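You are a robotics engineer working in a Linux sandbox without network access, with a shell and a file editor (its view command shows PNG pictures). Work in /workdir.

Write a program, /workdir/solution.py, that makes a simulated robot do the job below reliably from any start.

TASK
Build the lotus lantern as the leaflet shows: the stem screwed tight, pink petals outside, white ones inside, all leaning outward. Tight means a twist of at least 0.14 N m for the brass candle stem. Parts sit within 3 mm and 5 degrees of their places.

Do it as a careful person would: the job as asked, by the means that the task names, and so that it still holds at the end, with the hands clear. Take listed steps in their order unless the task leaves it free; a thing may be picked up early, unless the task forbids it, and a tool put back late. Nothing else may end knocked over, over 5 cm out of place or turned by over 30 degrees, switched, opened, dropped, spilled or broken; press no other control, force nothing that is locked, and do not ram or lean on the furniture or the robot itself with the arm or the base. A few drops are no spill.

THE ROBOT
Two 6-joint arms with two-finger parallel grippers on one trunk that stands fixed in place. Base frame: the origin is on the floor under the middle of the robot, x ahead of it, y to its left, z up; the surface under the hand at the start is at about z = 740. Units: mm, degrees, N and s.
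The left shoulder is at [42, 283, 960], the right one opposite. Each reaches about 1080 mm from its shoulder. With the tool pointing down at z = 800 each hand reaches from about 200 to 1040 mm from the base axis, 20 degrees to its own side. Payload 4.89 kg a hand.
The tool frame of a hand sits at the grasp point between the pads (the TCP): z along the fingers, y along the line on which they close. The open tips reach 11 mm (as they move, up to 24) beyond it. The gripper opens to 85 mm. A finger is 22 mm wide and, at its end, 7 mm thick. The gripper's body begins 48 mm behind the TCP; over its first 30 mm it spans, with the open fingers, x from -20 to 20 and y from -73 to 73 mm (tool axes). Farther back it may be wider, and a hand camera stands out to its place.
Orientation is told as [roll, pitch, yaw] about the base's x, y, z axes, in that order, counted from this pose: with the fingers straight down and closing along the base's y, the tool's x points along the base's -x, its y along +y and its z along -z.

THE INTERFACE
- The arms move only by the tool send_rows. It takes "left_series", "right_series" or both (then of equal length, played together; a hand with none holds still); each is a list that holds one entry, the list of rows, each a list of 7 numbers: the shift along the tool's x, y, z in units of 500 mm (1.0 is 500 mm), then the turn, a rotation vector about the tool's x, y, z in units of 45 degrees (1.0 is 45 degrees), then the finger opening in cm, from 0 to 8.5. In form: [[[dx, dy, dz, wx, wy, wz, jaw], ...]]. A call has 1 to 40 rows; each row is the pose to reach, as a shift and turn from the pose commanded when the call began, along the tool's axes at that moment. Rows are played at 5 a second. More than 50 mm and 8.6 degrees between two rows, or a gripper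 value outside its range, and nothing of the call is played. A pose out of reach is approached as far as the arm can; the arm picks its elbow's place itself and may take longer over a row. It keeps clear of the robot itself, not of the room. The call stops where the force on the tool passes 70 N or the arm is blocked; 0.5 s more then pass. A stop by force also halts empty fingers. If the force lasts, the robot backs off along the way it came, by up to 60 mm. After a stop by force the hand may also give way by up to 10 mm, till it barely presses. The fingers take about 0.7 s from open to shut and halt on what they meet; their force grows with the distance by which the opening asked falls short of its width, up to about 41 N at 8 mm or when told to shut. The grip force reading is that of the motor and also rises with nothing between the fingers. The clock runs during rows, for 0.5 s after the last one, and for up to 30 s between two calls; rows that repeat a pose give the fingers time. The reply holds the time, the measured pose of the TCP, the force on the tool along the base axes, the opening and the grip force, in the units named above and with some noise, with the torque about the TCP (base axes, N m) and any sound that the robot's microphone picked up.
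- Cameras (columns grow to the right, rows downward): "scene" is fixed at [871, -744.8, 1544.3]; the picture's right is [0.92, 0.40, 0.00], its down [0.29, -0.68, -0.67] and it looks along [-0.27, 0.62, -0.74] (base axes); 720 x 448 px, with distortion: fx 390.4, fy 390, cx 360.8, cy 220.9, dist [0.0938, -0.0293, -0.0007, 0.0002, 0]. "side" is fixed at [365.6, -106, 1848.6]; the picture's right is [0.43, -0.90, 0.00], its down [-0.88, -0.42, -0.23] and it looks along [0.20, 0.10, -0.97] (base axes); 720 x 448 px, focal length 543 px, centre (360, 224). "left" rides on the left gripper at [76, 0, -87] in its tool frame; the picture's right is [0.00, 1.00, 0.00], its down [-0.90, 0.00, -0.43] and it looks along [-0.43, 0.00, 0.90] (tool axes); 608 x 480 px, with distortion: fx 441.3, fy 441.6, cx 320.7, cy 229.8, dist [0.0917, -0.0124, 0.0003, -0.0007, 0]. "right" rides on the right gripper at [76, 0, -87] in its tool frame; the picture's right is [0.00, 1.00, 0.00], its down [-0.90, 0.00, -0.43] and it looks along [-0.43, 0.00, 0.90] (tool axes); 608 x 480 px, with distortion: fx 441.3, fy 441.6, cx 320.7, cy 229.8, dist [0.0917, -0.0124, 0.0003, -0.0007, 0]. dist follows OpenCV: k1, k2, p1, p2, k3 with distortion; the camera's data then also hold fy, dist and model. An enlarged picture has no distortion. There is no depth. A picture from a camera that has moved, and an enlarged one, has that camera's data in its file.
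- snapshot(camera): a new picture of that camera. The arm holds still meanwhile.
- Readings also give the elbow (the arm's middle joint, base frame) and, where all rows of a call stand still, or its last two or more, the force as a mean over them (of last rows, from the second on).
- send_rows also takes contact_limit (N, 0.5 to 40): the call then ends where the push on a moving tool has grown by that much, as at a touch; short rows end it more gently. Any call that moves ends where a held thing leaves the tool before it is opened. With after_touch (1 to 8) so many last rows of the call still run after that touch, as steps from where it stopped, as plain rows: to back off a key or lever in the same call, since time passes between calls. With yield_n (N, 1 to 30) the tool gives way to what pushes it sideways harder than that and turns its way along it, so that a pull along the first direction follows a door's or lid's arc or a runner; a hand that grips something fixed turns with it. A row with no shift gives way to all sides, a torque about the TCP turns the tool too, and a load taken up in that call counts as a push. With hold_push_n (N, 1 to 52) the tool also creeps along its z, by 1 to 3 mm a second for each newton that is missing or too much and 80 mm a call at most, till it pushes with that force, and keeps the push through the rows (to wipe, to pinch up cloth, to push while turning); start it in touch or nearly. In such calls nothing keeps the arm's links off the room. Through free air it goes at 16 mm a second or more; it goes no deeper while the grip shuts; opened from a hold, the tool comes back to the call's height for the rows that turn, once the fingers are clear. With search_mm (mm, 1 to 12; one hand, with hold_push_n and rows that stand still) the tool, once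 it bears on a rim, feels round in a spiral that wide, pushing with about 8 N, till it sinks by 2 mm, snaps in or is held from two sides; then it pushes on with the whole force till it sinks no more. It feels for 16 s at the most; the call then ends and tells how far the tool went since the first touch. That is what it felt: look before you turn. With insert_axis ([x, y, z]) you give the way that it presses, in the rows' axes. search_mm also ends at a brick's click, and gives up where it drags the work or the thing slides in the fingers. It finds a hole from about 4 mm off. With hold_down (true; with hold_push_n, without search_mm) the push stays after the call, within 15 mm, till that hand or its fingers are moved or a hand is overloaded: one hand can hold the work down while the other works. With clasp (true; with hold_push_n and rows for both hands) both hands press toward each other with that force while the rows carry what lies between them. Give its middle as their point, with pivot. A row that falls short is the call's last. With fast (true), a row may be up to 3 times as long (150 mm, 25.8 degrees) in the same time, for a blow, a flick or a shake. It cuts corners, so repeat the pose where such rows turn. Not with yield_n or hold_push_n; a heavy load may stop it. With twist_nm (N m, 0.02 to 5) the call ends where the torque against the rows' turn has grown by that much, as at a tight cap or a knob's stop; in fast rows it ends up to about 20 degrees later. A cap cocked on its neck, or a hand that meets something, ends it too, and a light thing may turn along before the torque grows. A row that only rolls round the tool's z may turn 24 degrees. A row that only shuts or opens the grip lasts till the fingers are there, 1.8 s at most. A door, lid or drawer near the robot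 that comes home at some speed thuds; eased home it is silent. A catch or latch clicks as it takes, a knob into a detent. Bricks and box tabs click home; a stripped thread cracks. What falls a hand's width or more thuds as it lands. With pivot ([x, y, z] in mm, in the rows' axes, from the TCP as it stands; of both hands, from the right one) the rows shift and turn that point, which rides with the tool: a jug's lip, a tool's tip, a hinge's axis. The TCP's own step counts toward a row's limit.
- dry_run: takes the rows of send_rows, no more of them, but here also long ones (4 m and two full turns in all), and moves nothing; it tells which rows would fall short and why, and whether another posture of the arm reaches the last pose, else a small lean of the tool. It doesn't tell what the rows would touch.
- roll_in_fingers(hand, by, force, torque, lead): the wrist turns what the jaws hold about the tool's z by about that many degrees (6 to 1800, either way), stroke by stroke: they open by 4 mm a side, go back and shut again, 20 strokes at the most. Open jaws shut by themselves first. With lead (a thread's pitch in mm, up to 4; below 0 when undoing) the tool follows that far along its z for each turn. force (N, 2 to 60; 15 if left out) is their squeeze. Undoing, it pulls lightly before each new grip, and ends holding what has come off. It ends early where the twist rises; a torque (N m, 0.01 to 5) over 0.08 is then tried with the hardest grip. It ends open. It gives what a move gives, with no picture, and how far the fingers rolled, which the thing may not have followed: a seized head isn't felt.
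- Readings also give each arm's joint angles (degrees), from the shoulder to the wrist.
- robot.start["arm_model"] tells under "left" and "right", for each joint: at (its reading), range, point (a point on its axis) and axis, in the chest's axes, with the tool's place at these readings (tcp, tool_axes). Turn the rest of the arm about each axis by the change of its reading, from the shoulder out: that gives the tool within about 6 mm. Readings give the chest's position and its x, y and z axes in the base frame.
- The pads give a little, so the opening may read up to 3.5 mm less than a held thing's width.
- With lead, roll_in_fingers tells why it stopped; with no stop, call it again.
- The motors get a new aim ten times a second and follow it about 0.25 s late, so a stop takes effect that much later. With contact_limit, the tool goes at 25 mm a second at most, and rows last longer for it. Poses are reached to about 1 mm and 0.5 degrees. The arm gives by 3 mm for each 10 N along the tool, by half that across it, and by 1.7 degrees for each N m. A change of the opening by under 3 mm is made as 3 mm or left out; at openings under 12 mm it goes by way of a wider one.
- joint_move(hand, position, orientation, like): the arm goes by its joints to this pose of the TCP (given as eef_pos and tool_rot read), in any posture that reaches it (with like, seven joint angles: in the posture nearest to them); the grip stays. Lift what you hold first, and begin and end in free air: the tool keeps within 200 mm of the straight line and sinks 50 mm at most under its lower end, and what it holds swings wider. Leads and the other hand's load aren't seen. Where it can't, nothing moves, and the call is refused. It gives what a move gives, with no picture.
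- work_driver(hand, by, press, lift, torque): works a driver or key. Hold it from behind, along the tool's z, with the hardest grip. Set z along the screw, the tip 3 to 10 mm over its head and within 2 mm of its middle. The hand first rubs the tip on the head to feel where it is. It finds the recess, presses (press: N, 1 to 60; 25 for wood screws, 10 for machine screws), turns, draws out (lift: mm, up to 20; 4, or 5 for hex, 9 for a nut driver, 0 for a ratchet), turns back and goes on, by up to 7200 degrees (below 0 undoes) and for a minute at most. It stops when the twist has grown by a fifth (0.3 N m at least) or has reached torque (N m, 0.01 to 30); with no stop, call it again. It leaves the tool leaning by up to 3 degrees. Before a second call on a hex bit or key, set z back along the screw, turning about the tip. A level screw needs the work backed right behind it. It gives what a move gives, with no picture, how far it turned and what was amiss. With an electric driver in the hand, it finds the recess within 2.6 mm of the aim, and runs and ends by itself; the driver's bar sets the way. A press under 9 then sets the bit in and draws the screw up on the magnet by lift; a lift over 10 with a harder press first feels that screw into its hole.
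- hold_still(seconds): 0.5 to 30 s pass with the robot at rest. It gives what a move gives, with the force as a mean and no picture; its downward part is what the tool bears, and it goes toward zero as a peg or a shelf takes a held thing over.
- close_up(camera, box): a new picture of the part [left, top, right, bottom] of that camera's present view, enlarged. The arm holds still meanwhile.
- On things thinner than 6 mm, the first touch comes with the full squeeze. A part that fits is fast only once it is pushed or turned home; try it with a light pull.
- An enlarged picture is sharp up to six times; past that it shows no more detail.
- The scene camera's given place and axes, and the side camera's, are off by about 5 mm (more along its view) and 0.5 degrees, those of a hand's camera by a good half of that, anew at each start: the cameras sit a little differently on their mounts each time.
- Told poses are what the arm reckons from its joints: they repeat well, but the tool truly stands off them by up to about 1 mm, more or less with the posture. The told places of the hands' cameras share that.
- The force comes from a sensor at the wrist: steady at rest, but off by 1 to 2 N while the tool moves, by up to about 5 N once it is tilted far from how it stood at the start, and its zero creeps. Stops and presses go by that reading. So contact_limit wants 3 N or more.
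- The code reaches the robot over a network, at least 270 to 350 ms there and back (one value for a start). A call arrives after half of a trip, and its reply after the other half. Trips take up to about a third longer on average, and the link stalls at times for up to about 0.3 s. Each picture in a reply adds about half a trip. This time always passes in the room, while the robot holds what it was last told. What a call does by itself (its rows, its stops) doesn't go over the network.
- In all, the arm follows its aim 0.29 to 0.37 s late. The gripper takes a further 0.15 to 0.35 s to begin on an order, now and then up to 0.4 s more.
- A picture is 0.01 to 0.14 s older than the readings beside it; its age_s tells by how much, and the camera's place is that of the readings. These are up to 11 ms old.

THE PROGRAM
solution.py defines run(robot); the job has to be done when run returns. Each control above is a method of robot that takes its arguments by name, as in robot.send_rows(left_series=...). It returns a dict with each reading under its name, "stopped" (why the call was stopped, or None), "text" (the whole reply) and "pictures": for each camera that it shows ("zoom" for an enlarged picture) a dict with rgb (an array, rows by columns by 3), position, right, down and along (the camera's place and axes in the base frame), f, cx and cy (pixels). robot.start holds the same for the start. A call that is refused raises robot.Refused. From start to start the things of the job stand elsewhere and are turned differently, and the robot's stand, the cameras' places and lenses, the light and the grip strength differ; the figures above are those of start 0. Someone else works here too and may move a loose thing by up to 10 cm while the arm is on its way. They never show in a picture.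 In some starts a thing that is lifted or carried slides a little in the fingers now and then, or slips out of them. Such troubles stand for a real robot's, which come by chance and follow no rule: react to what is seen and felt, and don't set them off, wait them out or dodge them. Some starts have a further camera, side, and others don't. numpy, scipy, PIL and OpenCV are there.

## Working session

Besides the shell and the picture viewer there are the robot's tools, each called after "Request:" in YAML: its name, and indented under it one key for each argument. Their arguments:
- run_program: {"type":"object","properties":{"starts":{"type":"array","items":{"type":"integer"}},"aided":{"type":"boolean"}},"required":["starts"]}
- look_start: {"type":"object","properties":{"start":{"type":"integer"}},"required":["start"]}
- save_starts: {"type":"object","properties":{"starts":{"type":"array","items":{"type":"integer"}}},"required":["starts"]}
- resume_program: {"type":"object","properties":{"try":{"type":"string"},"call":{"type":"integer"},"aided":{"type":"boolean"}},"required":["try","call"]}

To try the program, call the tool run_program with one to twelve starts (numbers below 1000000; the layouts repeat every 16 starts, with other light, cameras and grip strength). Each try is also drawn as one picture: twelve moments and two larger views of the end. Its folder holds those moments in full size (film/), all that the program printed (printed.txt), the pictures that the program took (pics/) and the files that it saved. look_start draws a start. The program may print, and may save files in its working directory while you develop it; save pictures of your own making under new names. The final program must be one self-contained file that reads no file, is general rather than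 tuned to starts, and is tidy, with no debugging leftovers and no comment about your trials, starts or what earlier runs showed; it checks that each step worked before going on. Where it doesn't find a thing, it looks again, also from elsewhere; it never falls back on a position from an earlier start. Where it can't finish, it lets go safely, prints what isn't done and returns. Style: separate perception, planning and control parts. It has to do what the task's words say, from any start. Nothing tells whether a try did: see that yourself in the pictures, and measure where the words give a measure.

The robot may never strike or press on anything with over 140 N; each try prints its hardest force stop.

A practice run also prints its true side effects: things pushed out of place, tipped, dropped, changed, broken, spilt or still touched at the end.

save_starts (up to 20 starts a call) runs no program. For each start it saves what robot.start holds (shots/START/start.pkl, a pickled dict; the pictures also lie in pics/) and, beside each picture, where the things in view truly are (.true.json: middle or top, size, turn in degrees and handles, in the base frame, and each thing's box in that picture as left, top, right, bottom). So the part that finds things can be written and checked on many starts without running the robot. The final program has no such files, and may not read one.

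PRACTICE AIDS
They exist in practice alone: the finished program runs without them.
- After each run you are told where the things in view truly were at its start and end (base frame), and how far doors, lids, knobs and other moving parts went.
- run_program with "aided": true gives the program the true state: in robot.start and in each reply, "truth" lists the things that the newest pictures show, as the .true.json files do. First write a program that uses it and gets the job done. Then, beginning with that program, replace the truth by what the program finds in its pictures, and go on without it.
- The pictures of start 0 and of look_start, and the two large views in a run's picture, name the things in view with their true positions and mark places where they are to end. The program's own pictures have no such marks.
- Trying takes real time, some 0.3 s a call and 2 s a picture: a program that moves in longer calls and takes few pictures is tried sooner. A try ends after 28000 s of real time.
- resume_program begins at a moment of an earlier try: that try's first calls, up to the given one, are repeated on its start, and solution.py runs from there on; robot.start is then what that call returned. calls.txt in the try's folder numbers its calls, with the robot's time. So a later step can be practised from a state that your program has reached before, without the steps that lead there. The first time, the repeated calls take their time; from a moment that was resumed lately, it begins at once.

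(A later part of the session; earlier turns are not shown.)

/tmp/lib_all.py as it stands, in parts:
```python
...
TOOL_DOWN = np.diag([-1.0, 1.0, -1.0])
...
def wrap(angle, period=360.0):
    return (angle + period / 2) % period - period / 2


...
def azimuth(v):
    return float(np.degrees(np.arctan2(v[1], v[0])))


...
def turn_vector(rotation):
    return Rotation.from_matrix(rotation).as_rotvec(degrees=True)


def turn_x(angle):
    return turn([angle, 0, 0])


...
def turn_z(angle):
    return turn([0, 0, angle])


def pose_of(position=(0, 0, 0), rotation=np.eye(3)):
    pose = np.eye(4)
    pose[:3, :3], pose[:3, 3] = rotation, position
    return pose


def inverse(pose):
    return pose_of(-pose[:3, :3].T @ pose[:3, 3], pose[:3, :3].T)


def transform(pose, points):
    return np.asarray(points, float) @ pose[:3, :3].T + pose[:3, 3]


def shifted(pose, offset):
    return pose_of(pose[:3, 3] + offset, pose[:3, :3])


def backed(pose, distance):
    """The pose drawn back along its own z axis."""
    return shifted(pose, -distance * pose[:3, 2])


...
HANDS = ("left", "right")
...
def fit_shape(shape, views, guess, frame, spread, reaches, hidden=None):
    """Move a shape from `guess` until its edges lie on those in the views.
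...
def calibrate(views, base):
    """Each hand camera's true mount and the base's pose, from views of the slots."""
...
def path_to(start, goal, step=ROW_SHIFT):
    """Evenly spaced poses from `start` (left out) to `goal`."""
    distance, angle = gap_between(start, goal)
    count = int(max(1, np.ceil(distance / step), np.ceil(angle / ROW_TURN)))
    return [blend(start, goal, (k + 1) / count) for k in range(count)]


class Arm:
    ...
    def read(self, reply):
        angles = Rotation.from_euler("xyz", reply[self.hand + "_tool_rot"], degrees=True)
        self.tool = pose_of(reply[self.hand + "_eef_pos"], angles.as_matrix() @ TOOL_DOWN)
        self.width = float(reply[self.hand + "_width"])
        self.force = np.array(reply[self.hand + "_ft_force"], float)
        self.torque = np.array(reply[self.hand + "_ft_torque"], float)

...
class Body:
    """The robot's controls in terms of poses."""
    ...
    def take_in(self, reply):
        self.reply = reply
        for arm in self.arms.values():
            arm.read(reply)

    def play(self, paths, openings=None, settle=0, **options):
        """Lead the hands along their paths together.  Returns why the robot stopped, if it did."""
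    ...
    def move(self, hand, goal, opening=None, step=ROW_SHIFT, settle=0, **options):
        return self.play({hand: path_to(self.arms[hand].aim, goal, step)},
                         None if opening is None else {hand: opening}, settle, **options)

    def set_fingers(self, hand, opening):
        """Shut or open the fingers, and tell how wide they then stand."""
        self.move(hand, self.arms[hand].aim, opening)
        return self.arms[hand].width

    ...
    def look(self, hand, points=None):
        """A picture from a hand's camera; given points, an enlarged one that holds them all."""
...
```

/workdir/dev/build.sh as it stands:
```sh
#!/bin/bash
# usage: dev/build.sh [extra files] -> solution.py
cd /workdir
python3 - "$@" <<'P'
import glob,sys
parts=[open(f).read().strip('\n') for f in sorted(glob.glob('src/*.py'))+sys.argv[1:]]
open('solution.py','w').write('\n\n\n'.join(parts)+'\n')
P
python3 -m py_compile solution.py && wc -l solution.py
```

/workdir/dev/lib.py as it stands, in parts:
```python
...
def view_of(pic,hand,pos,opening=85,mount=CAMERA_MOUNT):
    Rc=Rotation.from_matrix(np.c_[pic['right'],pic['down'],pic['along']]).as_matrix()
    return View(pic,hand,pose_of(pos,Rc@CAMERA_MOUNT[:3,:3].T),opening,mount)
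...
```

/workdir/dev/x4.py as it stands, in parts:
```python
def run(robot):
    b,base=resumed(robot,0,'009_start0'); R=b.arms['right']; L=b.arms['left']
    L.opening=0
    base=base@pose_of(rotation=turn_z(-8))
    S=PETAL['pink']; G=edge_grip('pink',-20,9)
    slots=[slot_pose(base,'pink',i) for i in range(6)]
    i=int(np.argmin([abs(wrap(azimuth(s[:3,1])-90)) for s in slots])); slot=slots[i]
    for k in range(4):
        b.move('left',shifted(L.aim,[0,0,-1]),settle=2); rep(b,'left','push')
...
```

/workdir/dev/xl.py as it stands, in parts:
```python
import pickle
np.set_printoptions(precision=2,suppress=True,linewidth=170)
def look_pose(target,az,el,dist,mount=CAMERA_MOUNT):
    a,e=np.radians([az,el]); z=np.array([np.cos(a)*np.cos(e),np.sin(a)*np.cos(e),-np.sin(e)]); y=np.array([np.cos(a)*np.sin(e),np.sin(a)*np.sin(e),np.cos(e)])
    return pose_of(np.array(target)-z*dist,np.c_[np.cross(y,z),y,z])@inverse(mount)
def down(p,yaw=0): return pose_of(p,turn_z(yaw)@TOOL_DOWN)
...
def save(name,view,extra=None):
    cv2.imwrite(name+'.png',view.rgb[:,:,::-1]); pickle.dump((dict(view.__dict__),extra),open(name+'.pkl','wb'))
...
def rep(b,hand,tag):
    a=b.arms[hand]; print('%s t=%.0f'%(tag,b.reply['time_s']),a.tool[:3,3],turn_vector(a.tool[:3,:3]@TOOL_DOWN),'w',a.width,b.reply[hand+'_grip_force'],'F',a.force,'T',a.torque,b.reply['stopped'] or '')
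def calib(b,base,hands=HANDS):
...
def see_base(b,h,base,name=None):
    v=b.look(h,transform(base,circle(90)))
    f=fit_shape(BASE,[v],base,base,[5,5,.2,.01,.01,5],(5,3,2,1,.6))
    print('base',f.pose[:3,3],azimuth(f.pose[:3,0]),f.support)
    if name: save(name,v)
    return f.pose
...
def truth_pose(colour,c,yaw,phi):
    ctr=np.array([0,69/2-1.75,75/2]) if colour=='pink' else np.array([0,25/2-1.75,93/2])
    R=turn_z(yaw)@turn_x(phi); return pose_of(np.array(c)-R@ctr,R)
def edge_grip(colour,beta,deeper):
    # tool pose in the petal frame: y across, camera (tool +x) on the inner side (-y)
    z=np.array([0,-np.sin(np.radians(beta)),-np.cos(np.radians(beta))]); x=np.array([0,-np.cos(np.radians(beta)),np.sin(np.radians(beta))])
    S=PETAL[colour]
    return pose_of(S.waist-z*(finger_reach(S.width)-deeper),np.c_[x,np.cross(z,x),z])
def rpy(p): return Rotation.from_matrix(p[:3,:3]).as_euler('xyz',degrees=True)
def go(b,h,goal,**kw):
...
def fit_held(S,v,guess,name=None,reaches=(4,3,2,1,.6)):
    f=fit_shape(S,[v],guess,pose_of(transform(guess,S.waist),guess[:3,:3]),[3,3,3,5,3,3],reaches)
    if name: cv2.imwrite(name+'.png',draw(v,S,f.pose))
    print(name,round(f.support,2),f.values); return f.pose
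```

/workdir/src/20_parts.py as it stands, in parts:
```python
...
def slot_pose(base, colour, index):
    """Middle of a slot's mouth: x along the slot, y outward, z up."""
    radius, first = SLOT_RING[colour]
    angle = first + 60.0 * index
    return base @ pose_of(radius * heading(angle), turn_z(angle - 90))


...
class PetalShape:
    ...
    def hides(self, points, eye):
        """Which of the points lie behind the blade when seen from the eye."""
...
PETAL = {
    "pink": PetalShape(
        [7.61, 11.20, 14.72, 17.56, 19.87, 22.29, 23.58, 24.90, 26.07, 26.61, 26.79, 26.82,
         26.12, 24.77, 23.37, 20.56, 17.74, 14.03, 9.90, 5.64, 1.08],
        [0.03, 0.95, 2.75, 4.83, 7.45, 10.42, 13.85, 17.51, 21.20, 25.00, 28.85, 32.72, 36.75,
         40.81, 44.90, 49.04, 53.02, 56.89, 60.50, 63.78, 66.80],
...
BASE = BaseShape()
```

View /workdir/v/m.png

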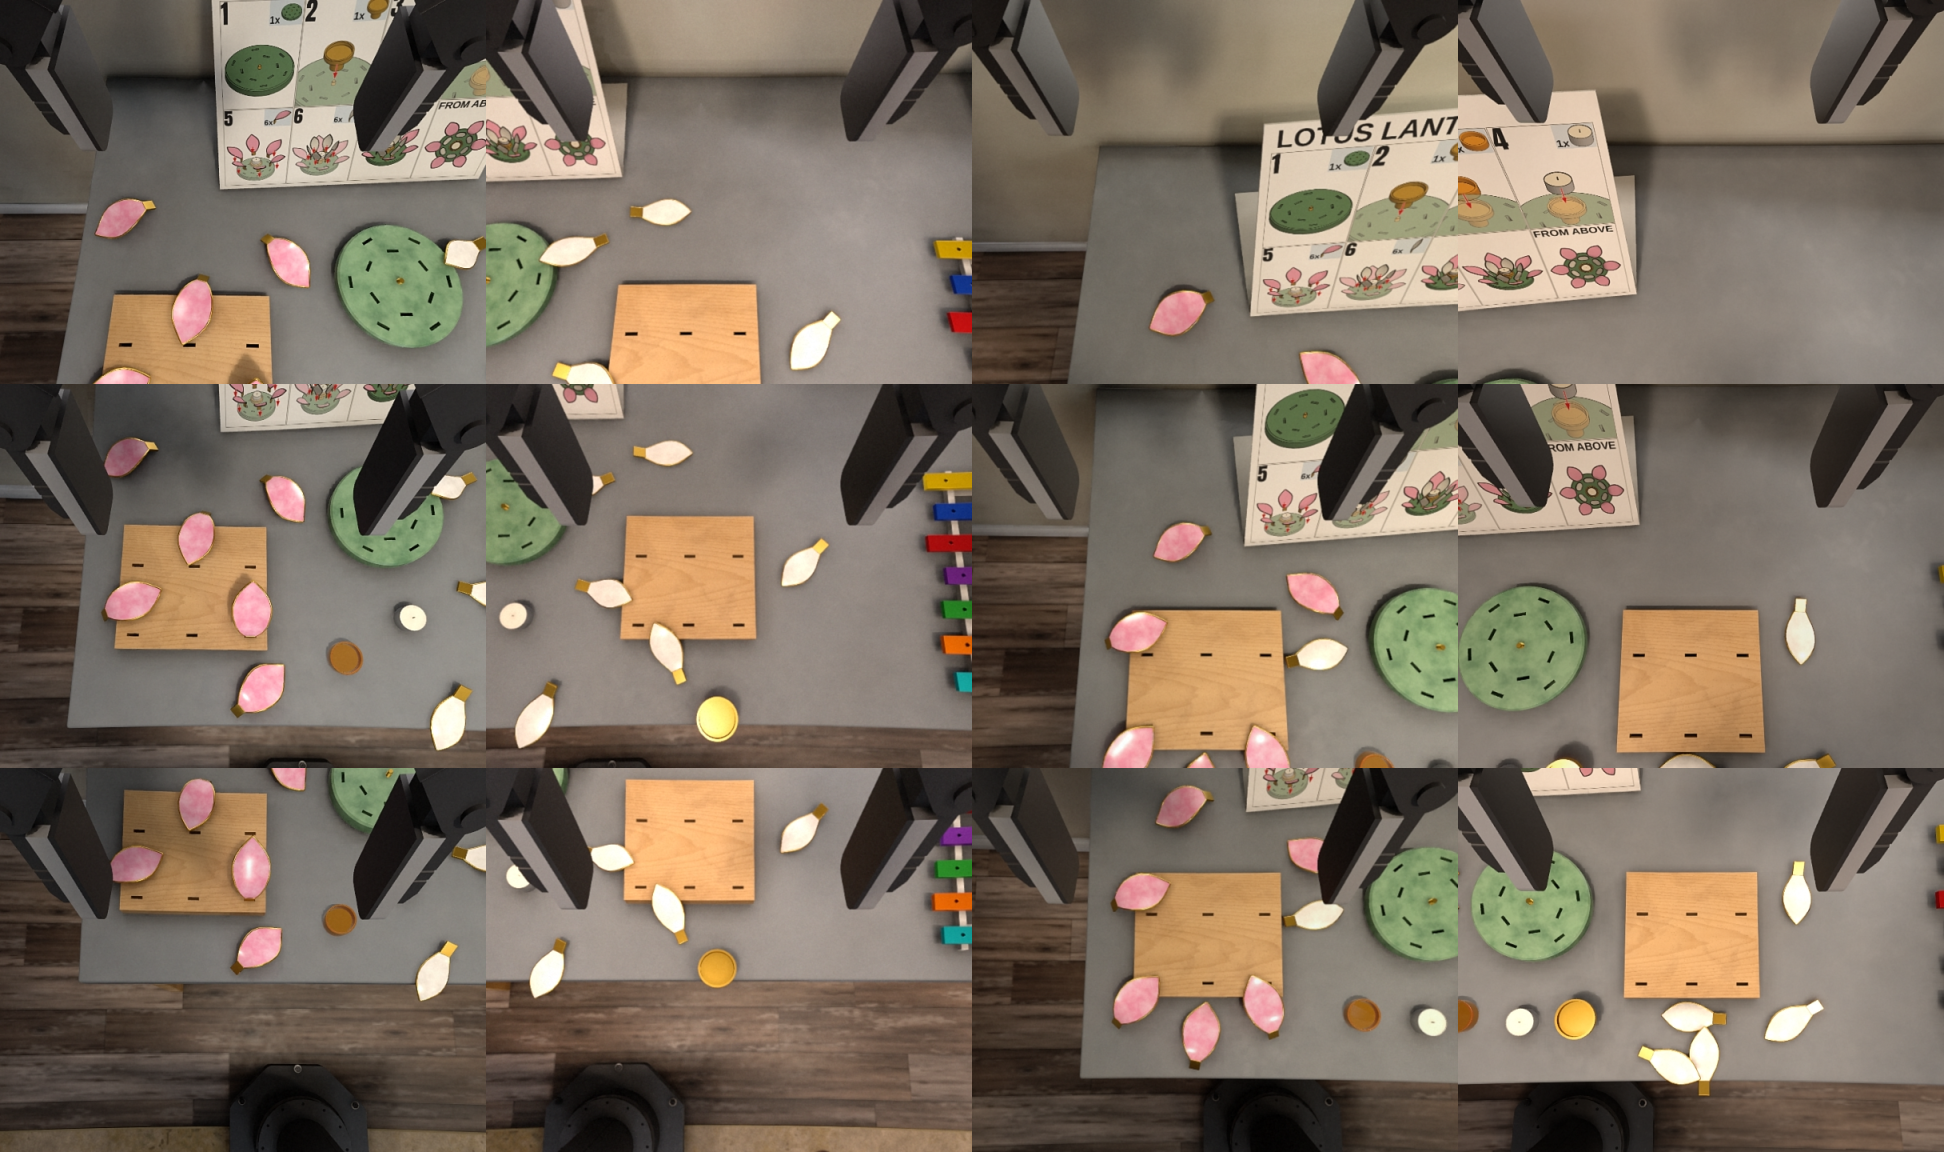

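```bash
cd /workdir; cat > dev/x5.py <<'E'
def run(robot):
    b=Body(robot); R=b.arms['right']; L=b.arms['left']
    b.play({'left':path_to(L.aim,down([520,380,1000])),'right':path_to(R.aim,down([520,-400,1000]))})
    base=calib(b,pose_of([703,-14,763],turn_z(96)))
    c=base[:3,3]
    s=np.array([451,-251,776.])
    b.move('right',down(s+[0,0,60])); b.move('right',down(s+[0,0,10]),70,step=15)
    b.set_fingers('right',0)
    b.move('right',down(s+[0,0,90]),step=20); 
    b.move('right',down([c[0]+1.8,c[1],826]),settle=2); save('stem_over',b.look('right'))
    b.move('left',look_pose(c+[0,0,20],-90,25,300),settle=2)
    b.move('right',down([c[0]+1.8,c[1],800]),step=2,contact_limit=4); rep(b,'right','touch off 1.8')
    b.move('right',down([c[0]+3.2,c[1],826]));b.move('right',down([c[0]+3.2,c[1],800]),step=2,contact_limit=4); rep(b,'right','touch off 3.2')
    b.move('right',down([c[0]+1,c[1],826]));b.move('right',down([c[0]+1,c[1],800]),step=2,contact_limit=4); rep(b,'right','touch off 1')
    r=robot.roll_in_fingers(hand='right',by=1500,force=20,torque=0.06,lead=1.5); b.take_in(r); R.aim=R.tool; R.opening=R.width
    rep(b,'right','roll'); print([l for l in r['text'].split('\n') if not l.startswith(('left_','right_','chest','truth'))][:6])
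    base=see_base(b,'left',base)
    b.set_fingers('right',0); rep(b,'right','grip')
    for k in range(40):
        b.move('right',R.aim@pose_of(rotation=turn_z(2)),settle=1); print('%.1f %.2f'%(turn_vector(R.tool[:3,:3]@TOOL_DOWN)[2],R.torque[2]),[l for l in b.reply['text'].split('\n') if 'sound' in l or 'hear' in l],end='; ')
        if k%4==3:
            nb=see_base(b,'left',base)
            if abs(azimuth(nb[:3,0])-azimuth(base[:3,0]))>4: break
    b.set_fingers('right',75); b.move('right',shifted(R.aim,[0,0,100]))
E
cat > dev/x6.py <<'E'
def run(robot):
    b=Body(robot); R=b.arms['right']; L=b.arms['left']
    T=[t for t in json.load(open('/workdir/shots/3/pics/000_scene.true.json'))['things'] if t['name']=='lantern base'][0]
    b.play({'left':path_to(L.aim,down([520,380,1000])),'right':path_to(R.aim,down([450,-500,1000]))})
    base=calib(b,pose_of(T['centre'][:2]+[763],turn_z(T['yaw'])),['left'])
    S=PETAL['pink']; P=truth_pose('pink',[571,306,781],-90,-4)
    G=edge_grip('pink',-20,9)
    go(b,'left',backed(P@G,70),opening=85,settle=2); v=b.look('left',transform(P,S.cloud*1.15))
    P=fit_held(S,v,P,'p0'); print(P[:3,3],rpy(P))
    b.set_fingers('left',68)
    b.move('left',backed(P@G,12)); b.move('left',P@G,step=4,contact_limit=4); rep(b,'left','at pink')
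    b.set_fingers('left',0); rep(b,'left','pink')
    b.move('left',shifted(L.aim,20*P[:3,2]),step=5); rep(b,'left','out'); b.move('left',shifted(L.aim,[0,0,80]),step=20)
    slots=[slot_pose(base,'pink',i) for i in range(6)]
    i=int(np.argmin([abs(wrap(azimuth(s[:3,1])-20)) for s in slots])); slot=slots[i]; held=inverse(G)
    go(b,'left',shifted(slot,[0,0,70])@inverse(held)); b.move('left',shifted(slot,[0,0,12])@inverse(held),step=20,settle=2)
    v=b.look('left'); held=inverse(v.tool)@fit_held(S,v,v.tool@held)
    for dx,dy in [(0,0),(0,.6),(0,-.6),(0,1),(0,-1),(0,1.5),(0,-1.5),(.7,0),(-.7,0),(1.2,0),(-1.2,0),(0,0)]:
        b.move('left',slot@pose_of([dx,dy,4])@inverse(held),step=10,settle=2)
        v=b.look('left'); p=fit_held(S,v,v.tool@held,None,(2,1,.6)); held=inverse(v.tool)@p
        hid=lambda pts,eye:S.hides(transform(inverse(p),pts),transform(inverse(p),eye))
        g=fit_shape(BASE,[v],base,base,[3,3,.2,.01,.01,3],(3,2,1,.6),hid); slot=slot_pose(g.pose,'pink',i)
        b.move('left',slot@pose_of([dx,dy,1.5])@inverse(held),settle=1); e0=(inverse(slot)@L.tool@held)[:3,3]
        b.move('left',slot@pose_of([dx,dy,-18])@inverse(held),step=1.5,contact_limit=3)
        print('try',dx,dy,'base',g.values[:3],'before',e0,'after',(inverse(slot)@L.tool@held)[:3,3],L.force)
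        b.move('left',shifted(L.aim,[0,0,3.5-(inverse(slot)@L.tool@held)[2,3]]),step=5)
    b.move('left',slot@pose_of([0,0,-18])@inverse(held),step=1.5,contact_limit=8); print((inverse(slot)@L.tool@held)[:3,3],L.force)
    b.set_fingers('left',64); b.move('left',backed(L.aim,60),settle=2); p=slot@pose_of([0,0,-14],turn_x(-4))
    v=b.look('left',transform(p,S.cloud*1.1)); p=fit_held(S,v,p,'pink_free'); print((inverse(slot)@p)[:3,3],rpy(inverse(slot)@p))
E
sed -i 's/^import pickle$/import pickle,json/' dev/xl.py
sed 's/def run(robot)/def run5(robot)/' dev/x5.py > /tmp/x56.py; sed 's/def run(robot)/def run6(robot)/' dev/x6.py >> /tmp/x56.py; cat >> /tmp/x56.py <<'E'
def run(robot):
    (run5 if abs(robot.start['left_eef_pos'][0]-513.8)<.5 else run6)(robot)
E
dev/build.sh dev/xl.py /tmp/x56.py; grep -c "lantern base" shots/3/pics/000_scene.true.json
```

```text
833 solution.py
1
```

Request:
run_program:
  starts: [0,3]
  aided: true

```text
start 0: the program ran to its end; ended at 183 s after 82 calls; force stops 0; side effects: none; picture: runs/013_start0/film.png
truly, at the start (base frame, mm): lantern base middle [703.0, -14.0, 756.0], turned 96.0 degrees; amber glass liner middle [779.0, 142.0, 748.0], turned 57.0 degrees; tall tealight middle [456.0, -327.0, 750.0], turned -15.0 degrees; pink petal middle [661.0, 338.0, 752.0], turned 120.0 degrees; pink petal middle [821.0, 291.0, 742.0], turned -153.0 degrees; pink petal middle [445.0, 22.0, 742.0], turned -72.0 degrees; pink petal middle [466.0, 183.0, 742.0], turned -22.0 degrees; pink petal middle [449.0, 302.0, 742.0], turned 119.0 degrees; pink petal middle [547.0, 342.0, 752.0], turned 118.0 degrees; white petal middle [537.0, 11.0, 746.0], turned -92.0 degrees; white petal middle [467.0, -433.0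, 746.0], turned 84.0 degrees; white petal middle [577.0, -534.0, 746.0], turned 105.0 degrees; white petal middle [767.0, -272.0, 746.0], turned 170.0 degrees; white petal middle [514.0, -105.0, 746.0], turned 7.0 degrees; white petal middle [653.0, -176.0, 746.0], turned 152.0 degrees; brass candle stem middle [451.0, -251.0, 758.0], turned -130.0 degrees
truly, at the end (base frame, mm): lantern base middle [718.0, -58.0, 756.0], turned 97.0 degrees; amber glass liner middle [779.0, 142.0, 748.0], turned 57.0 degrees; tall tealight middle [456.0, -327.0, 750.0], turned -15.0 degrees; pink petal middle [661.0, 338.0, 752.0], turned 120.0 degrees; pink petal middle [821.0, 291.0, 742.0], turned -153.0 degrees; pink petal middle [445.0, 22.0, 742.0], turned -72.0 degrees; pink petal middle [466.0, 183.0, 742.0], turned -22.0 degrees; pink petal middle [449.0, 302.0, 742.0], turned 119.0 degrees; pink petal middle [547.0, 342.0, 752.0], turned 118.0 degrees; white petal middle [537.0, 11.0, 746.0], turned -92.0 degrees; white petal middle [467.0, -433.0, 746.0], turned 84.0 degrees; white petal middle [577.0, -534.0, 746.0], turned 105.0 degrees; white petal middle [767.0, -272.0, 746.0], turned 170.0 degrees; white petal middle [514.0, -105.0, 746.0], turned 7.0 degrees; white petal middle [653.0, -176.0, 746.0], turned 152.0 degrees; brass candle stem middle [718.0, -58.0, 783.0], turned -110.0 degrees
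74.9 ,   1.89, -83.62]), array([0.16, 0.05, 0.22]))]
touch off 1.8 t=49 [704.  -14.6 817.6] [-0.2  0.  -0.2] w 55.0 41.0 F [-1.2  1.  -0.3] T [-0.04  0.01  0.01] stopped in row 6 (right hand): the force on the tool changed by as much as was asked; the commanded pose now lies on the row's line, as far along as the tool got
touch off 3.2 t=52 [707.  -15.  819.1] [0.2 0.1 0.3] w 55.0 40.8 F [ 0.  -0.2  0. ] T [ 0.02 -0.04  0.01] stopped in row 7 (right hand): the force on the tool changed by as much as was asked; the commanded pose now lies on the row's line, as far along as the tool got
touch off 1 t=56 [703.8 -14.6 817.4] [-0.2  0.  -0.2] w 55.0 40.5 F [-0.7  1.2 -0.9] T [-0.09  0.    0.02] stopped in row 7 (right hand): the force on the tool changed by as much as was asked; the commanded pose now lies on the row's line, as far along as the tool got
roll t=122 [703.  -14.7 815.9] [  -0.56    0.02 -130.2 ] w 68.6 0.1 F [-0.1  0.7 -0.1] T [-0.1  -0.02 -0.01] 
['time_s: 121.7', 'fingers rolled: 1030.0', 'strokes: 7']
base [702.85 -14.93 763.25] 95.56103778516186 0.7969952323346962
grip t=124 [703.  -14.7 816.1] [  -0.56    0.02 -130.2 ] w 55.0 40.5 F [0.  0.5 0. ] T [-0.08 -0.01  0.  ] 
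-132.2 0.02 []; -134.3 0.02 []; -136.4 0.01 []; -138.6 0.02 []; base [702.84 -14.85 763.28] 95.53969011125989 0.7935899181489791
-140.4 0.02 []; -142.4 0.03 []; -144.5 0.03 []; -146.4 0.03 []; base [702.85 -14.86 763.3 ] 95.54125671294 0.7948178539459484
-148.4 0.02 []; -150.5 0.02 []; -152.5 0.01 []; -153.4 0.03 []; base [702.87 -14.8  763.32] 95.52775817466477 0.7935271235764496
-153.5 0.00 []; -153.8 -0.03 []; -154.0 0.01 []; -154.0 0.01 []; base [704.11 -19.46 763.39] 95.73187976136816 0.8156314589193238
-154.4 0.00 []; -154.7 -0.02 []; -155.0 -0.04 []; -155.3 0.01 []; base [701.99 -11.91 763.26] 98.4189723398713 0.06570076644680849
-155.2 0.01 []; -155.6 0.01 []; -155.9 0.00 []; -156.3 0.02 []; base [700.4  -13.59 763.26] 92.53209915603107 0.04440001565832106
-156.5 0.03 []; -156.6 -0.01 []; -156.9 0.01 []; -157.2 0.02 []; base [704.27 -11.44 763.2 ] 95.06904506390822 0.036456398558741304
-157.3 0.01 []; -157.6 0.02 []; -158.0 0.00 []; -158.3 0.01 []; base [702.04 -13.92 763.24] 96.21064480428682 0.06572078658498
-158.4 -0.01 []; -158.6 0.01 []; -158.9 0.02 []; -159.0 -0.01 []; base [705.36 -19.82 763.27] 95.3693968978614 0.05003179163848374
-159.3 -0.03 []; -159.7 -0.03 []; -159.7 0.01 []; -160.1 -0.01 []; base [704.07 -14.   763.23] 92.91661236569233 0.04989229117554678

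start 3: the program ran to its end; ended at 139 s after 83 calls; force stops 0; side effects: none; picture: runs/013_start3/film.png
truly, at the start (base frame, mm): lantern base middle [647.0, -65.0, 756.0], turned -90.0 degrees; amber glass liner middle [484.0, -10.0, 748.0], turned 127.0 degrees; tall tealight middle [555.0, 64.0, 750.0], turned -69.0 degrees; pink petal middle [571.0, 306.0, 781.0], turned -90.0 degrees; pink petal middle [463.0, 338.0, 742.0], turned 123.0 degrees; pink petal middle [536.0, 230.0, 752.0], turned -62.0 degrees; pink petal middle [774.0, 349.0, 742.0], turned -7.0 degrees; pink petal middle [781.0, 249.0, 742.0], turned 180.0 degrees; pink petal middle [699.0, 125.0, 752.0], turned 28.0 degrees; white petal middle [472.0, -100.0, 746.0], turned 97.0 degrees; white petal middle [440.0, -181.0, 746.0], turned -92.0 degrees; white petal middle [544.0, -539.0, 746.0], turned -94.0 degrees; white petal middle [498.0, -272.0, 746.0], turned -107.0 degrees; white petal middle [762.0, -362.0, 792.0], turned -86.0 degrees; white petal middle [643.0, -232.0, 751.0], turned -27.0 degrees; brass candle stem middle [510.0, -393.0, 758.0], turned 23.0 degrees
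truly, at the end (base frame, mm): lantern base middle [647.0, -65.0, 756.0], turned -90.0 degrees; amber glass liner middle [484.0, -10.0, 748.0], turned 127.0 degrees; tall tealight middle [555.0, 64.0, 750.0], turned -69.0 degrees; pink petal middle [735.0, -14.0, 787.0], turned -60.0 degrees; pink petal middle [463.0, 338.0, 742.0], turned 123.0 degrees; pink petal middle [536.0, 230.0, 752.0], turned -62.0 degrees; pink petal middle [774.0, 349.0, 742.0], turned -7.0 degrees; pink petal middle [781.0, 249.0, 742.0], turned 180.0 degrees; pink petal middle [699.0, 125.0, 752.0], turned 28.0 degrees; white petal middle [472.0, -100.0, 746.0], turned 97.0 degrees; white petal middle [440.0, -181.0, 746.0], turned -92.0 degrees; white petal middle [544.0, -539.0, 746.0], turned -94.0 degrees; white petal middle [498.0, -272.0, 746.0], turned -107.0 degrees; white petal middle [762.0, -362.0, 792.0], turned -86.0 degrees; white petal middle [643.0, -232.0, 751.0], turned -27.0 degrees; brass candle stem middle [510.0, -393.0, 758.0], turned 23.0 degrees
5.68,   2.71, -85.78]), array([-0.06,  0.05, -0.03]))]
p0 0.83 [ 0.51  1.66 -1.06 -0.22  0.54  0.11]
[537.11 305.9  744.83] [ -4.22   0.54 -89.93]
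at pink t=25 [567.1 305.8 803.6] [  0.61 -15.9    0.18] w 68.3 0.1 F [ 0.3 -0.9 -1.1] T [ 0.15 -0.01  0.08] 
pink t=28 [566.9 305.6 804. ] [  0.51 -16.     0.17] w 53.2 36.2 F [ 0.4 -1.1 -1. ] T [0.17 0.   0.1 ] 
out t=30 [568.  305.5 823.5] [  0.51 -15.9    0.17] w 53.2 36.4 F [ 0.5 -0.6 -2.4] T [ 0.1  -0.02  0.05] 
None 0.9 [ 0.22 -0.26  0.53 -0.8  -0.24 -0.42]
None 0.88 [ 0.    0.04 -0.05  0.12 -0.03 -0.02]
try 0 0 base [-0.5   0.35  0.  ] before [-0.45  0.42  0.78] after [ -0.11   0.22 -11.22] [ 1.  -2.1 -2.6]
None 0.87 [-0.01 -0.04  0.08 -0.55 -0.    0.01]
try 0 0.6 base [-0.56  0.43  0.05] before [0.53 0.64 1.35] after [ 0.44  0.44 -1.31] [ 0.7 -1.7 -3. ]
None 0.86 [-0.02 -0.05  0.06 -0.73 -0.11 -0.07]
try 0 -0.6 base [-0.6   0.53  0.08] before [-0.52 -0.97  1.6 ] after [ -0.23  -0.68 -10.8 ] [ 1.2 -1.9 -1.7]
None 0.89 [ 0.02  0.06 -0.13  0.23  0.06  0.01]
try 0 1 base [-0.61  0.53  0.02] before [0.37 1.18 2.13] after [  0.08   0.88 -11.67] [ 0.6 -1.2 -2.3]
None 0.87 [-0.02 -0.11  0.15 -1.42 -0.01  0.02]
try 0 -1 base [-0.6   0.58  0.1 ] before [ 0.15 -1.26  0.96] after [  0.16  -0.26 -11.09] [ 1.7 -1.6 -2.1]
None 0.88 [ 0.01  0.06 -0.07  0.1   0.02  0.  ]
try 0 1.5 base [-0.7   0.8   0.03] before [-0.07  0.58  1.81] after [  0.02   0.9  -12.17] [ 1.9 -1.3 -3.2]
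None 0.87 [-0.01 -0.1   0.11 -2.12  0.03 -0.01]
try 0 -1.5 base [-0.77  0.64  0.06] before [ 0.02 -1.19  2.03] after [ -0.12  -0.65 -10.87] [ 2.1 -2.1 -2.9]
None 0.87 [ 0.01  0.05 -0.03  0.74  0.   -0.  ]
try 0.7 0 base [-0.71  0.67  0.06] before [ 0.66 -0.58  1.1 ] after [ 0.21 -0.56 -0.4 ] [ 0.5 -2.  -3.7]
None 0.87 [-0.01 -0.01 -0.   -0.07 -0.03 -0.02]
try -0.7 0 base [-1.16  0.73  0.01] before [-0.07 -0.2   0.99] after [ -0.15  -0.01 -11.51] [ 1.2 -2.5 -2.8]
None 0.87 [-0.    0.   -0.01 -1.16  0.03  0.02]
try 1.2 0 base [-0.67  0.77  0.02] before [ 1.8  -0.52  1.87] after [ 1.52 -0.59  0.17] [ 1.  -2.1 -3.6]
None 0.87 [-0.   -0.03  0.02 -0.47 -0.01 -0.03]
try -1.2 0 base [-0.61  0.61  0.  ] before [-1.69  0.16  1.88] after [-0.99  0.17 -0.82] [ 2.2 -2.7 -3. ]
None 0.89 [-0.01 -0.01 -0.01 -0.14 -0.02 -0.02]
try 0 0 base [-0.81  0.55  0.01] before [-0.81  1.32  1.38] after [ -0.53   0.81 -11.72] [ 2.3 -2.2 -2.4]
[ -0.38   1.23 -12.25] [ 2.2 -2.7 -2.5]
pink_free 0.85 [-0.25 -0.84  2.76 -0.09 -0.17 -0.13]
[ -0.16  -0.72 -11.13] [-4.09 -0.18 -0.12]
```

```bash
cd /workdir; cat > /tmp/t.py <<'E'
exec(open('/workdir/dev/lib.py').read())
for z in (761,762,763,764,765,766):
    views=[]
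    for h in HANDS:
        for i in range(10):
            pic,(p,Q)=pickle.load(open('runs/005_start0/b%s%d.pkl'%(h[0],i),'rb'))
            views.append(view_of(pic,h,p))
    m,b,n=calibrate(views,pose_of([703,-14,z],turn_z(96)))
    w=np.array([v.pose[:3,3]-(v.tool@m[v.hand])[:3,3] for v in views])
    print(z,'wobble rms',np.sqrt((w[:10]**2).mean()).round(3),np.sqrt((w[10:]**2).mean()).round(3),[v[:3,3] for v in m.values()])
E
python3 /tmp/t.py
cat > /tmp/t2.py <<'E'
import json,glob,numpy as np
for n in range(16):
    T={}
    for f in glob.glob('/workdir/shots/%d/pics/*.true.json'%n):
        for t in json.load(open(f))['things']: T[(t['name'],tuple(t['centre']))]=t
    b=[t for t in T.values() if t['name']=='lantern base'][0]
    print(n,len(T),b['centre'][:2],' '.join('%s%d/%d'%(t['name'][0],np.hypot(*(np.array(t['centre'])-b['centre'])[:2]),t['tilt']) for t in T.values() if t is not b and np.hypot(*(np.array(t['centre'])-b['centre'])[:2])<215))
E
python3 /tmp/t2.py
```

```text
761 wobble rms 0.332 0.343 [array([ 76.45,  -3.24, -80.58]), array([ 75.09,   1.97, -81.71])]
762 wobble rms 0.251 0.261 [array([ 76.41,  -3.15, -81.59]), array([ 75.04,   2.04, -82.73])]
763 wobble rms 0.177 0.192 [array([ 76.35,  -3.07, -82.62]), array([ 74.99,   2.11, -83.75])]
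764 wobble rms 0.14 0.161 [array([ 76.29,  -2.99, -83.64]), array([ 74.93,   2.18, -84.78])]
765 wobble rms 0.171 0.19 [array([ 76.23,  -2.91, -84.67]), array([ 74.88,   2.27, -85.8 ])]
766 wobble rms 0.244 0.257 [array([ 76.17,  -2.83, -85.7 ]), array([ 74.82,   2.37, -86.82])]
0 16 [703.0, -14.0] a173/0 w167/109 w209/109 w169/109
1 16 [667.0, -20.0] a196/0 t180/0 w202/109 b212/0
2 16 [764.0, -13.0] t164/0 p158/48 w117/88 w194/93
3 16 [647.0, -65.0] a172/0 t158/0 p196/35 w178/109 w167/94
4 16 [547.0, -115.0] t134/0 p208/48 p213/4 p177/48 w162/109 b172/0
5 16 [596.0, -88.0] a197/0 p188/48 w151/109 b165/0
6 16 [556.0, -104.0] a190/0 t173/0 p176/48 w161/109 b184/0
7 16 [547.0, 35.0] a148/0 t193/0 p162/35 p177/48 w183/109 b180/0
8 16 [717.0, 26.0] a167/0 t195/0 w160/109 w165/109
9 16 [638.0, -85.0] a143/0 p157/4 p182/48 w171/109 b153/0
10 16 [701.0, -135.0] t182/0 p200/48 w199/109 w149/109
11 16 [641.0, 31.0] t203/0 p169/4 p205/35
12 16 [644.0, -9.0] a167/0 t152/0 p149/35 w187/109 w166/109
13 16 [561.0, -10.0] p198/35 w174/109 b165/0
14 16 [597.0, -15.0] a162/0 t142/0 p177/48 w164/109 b196/0
15 16 [747.0, -115.0] p186/48 p204/48 p141/48 w123/109 w144/109 b140/0
```

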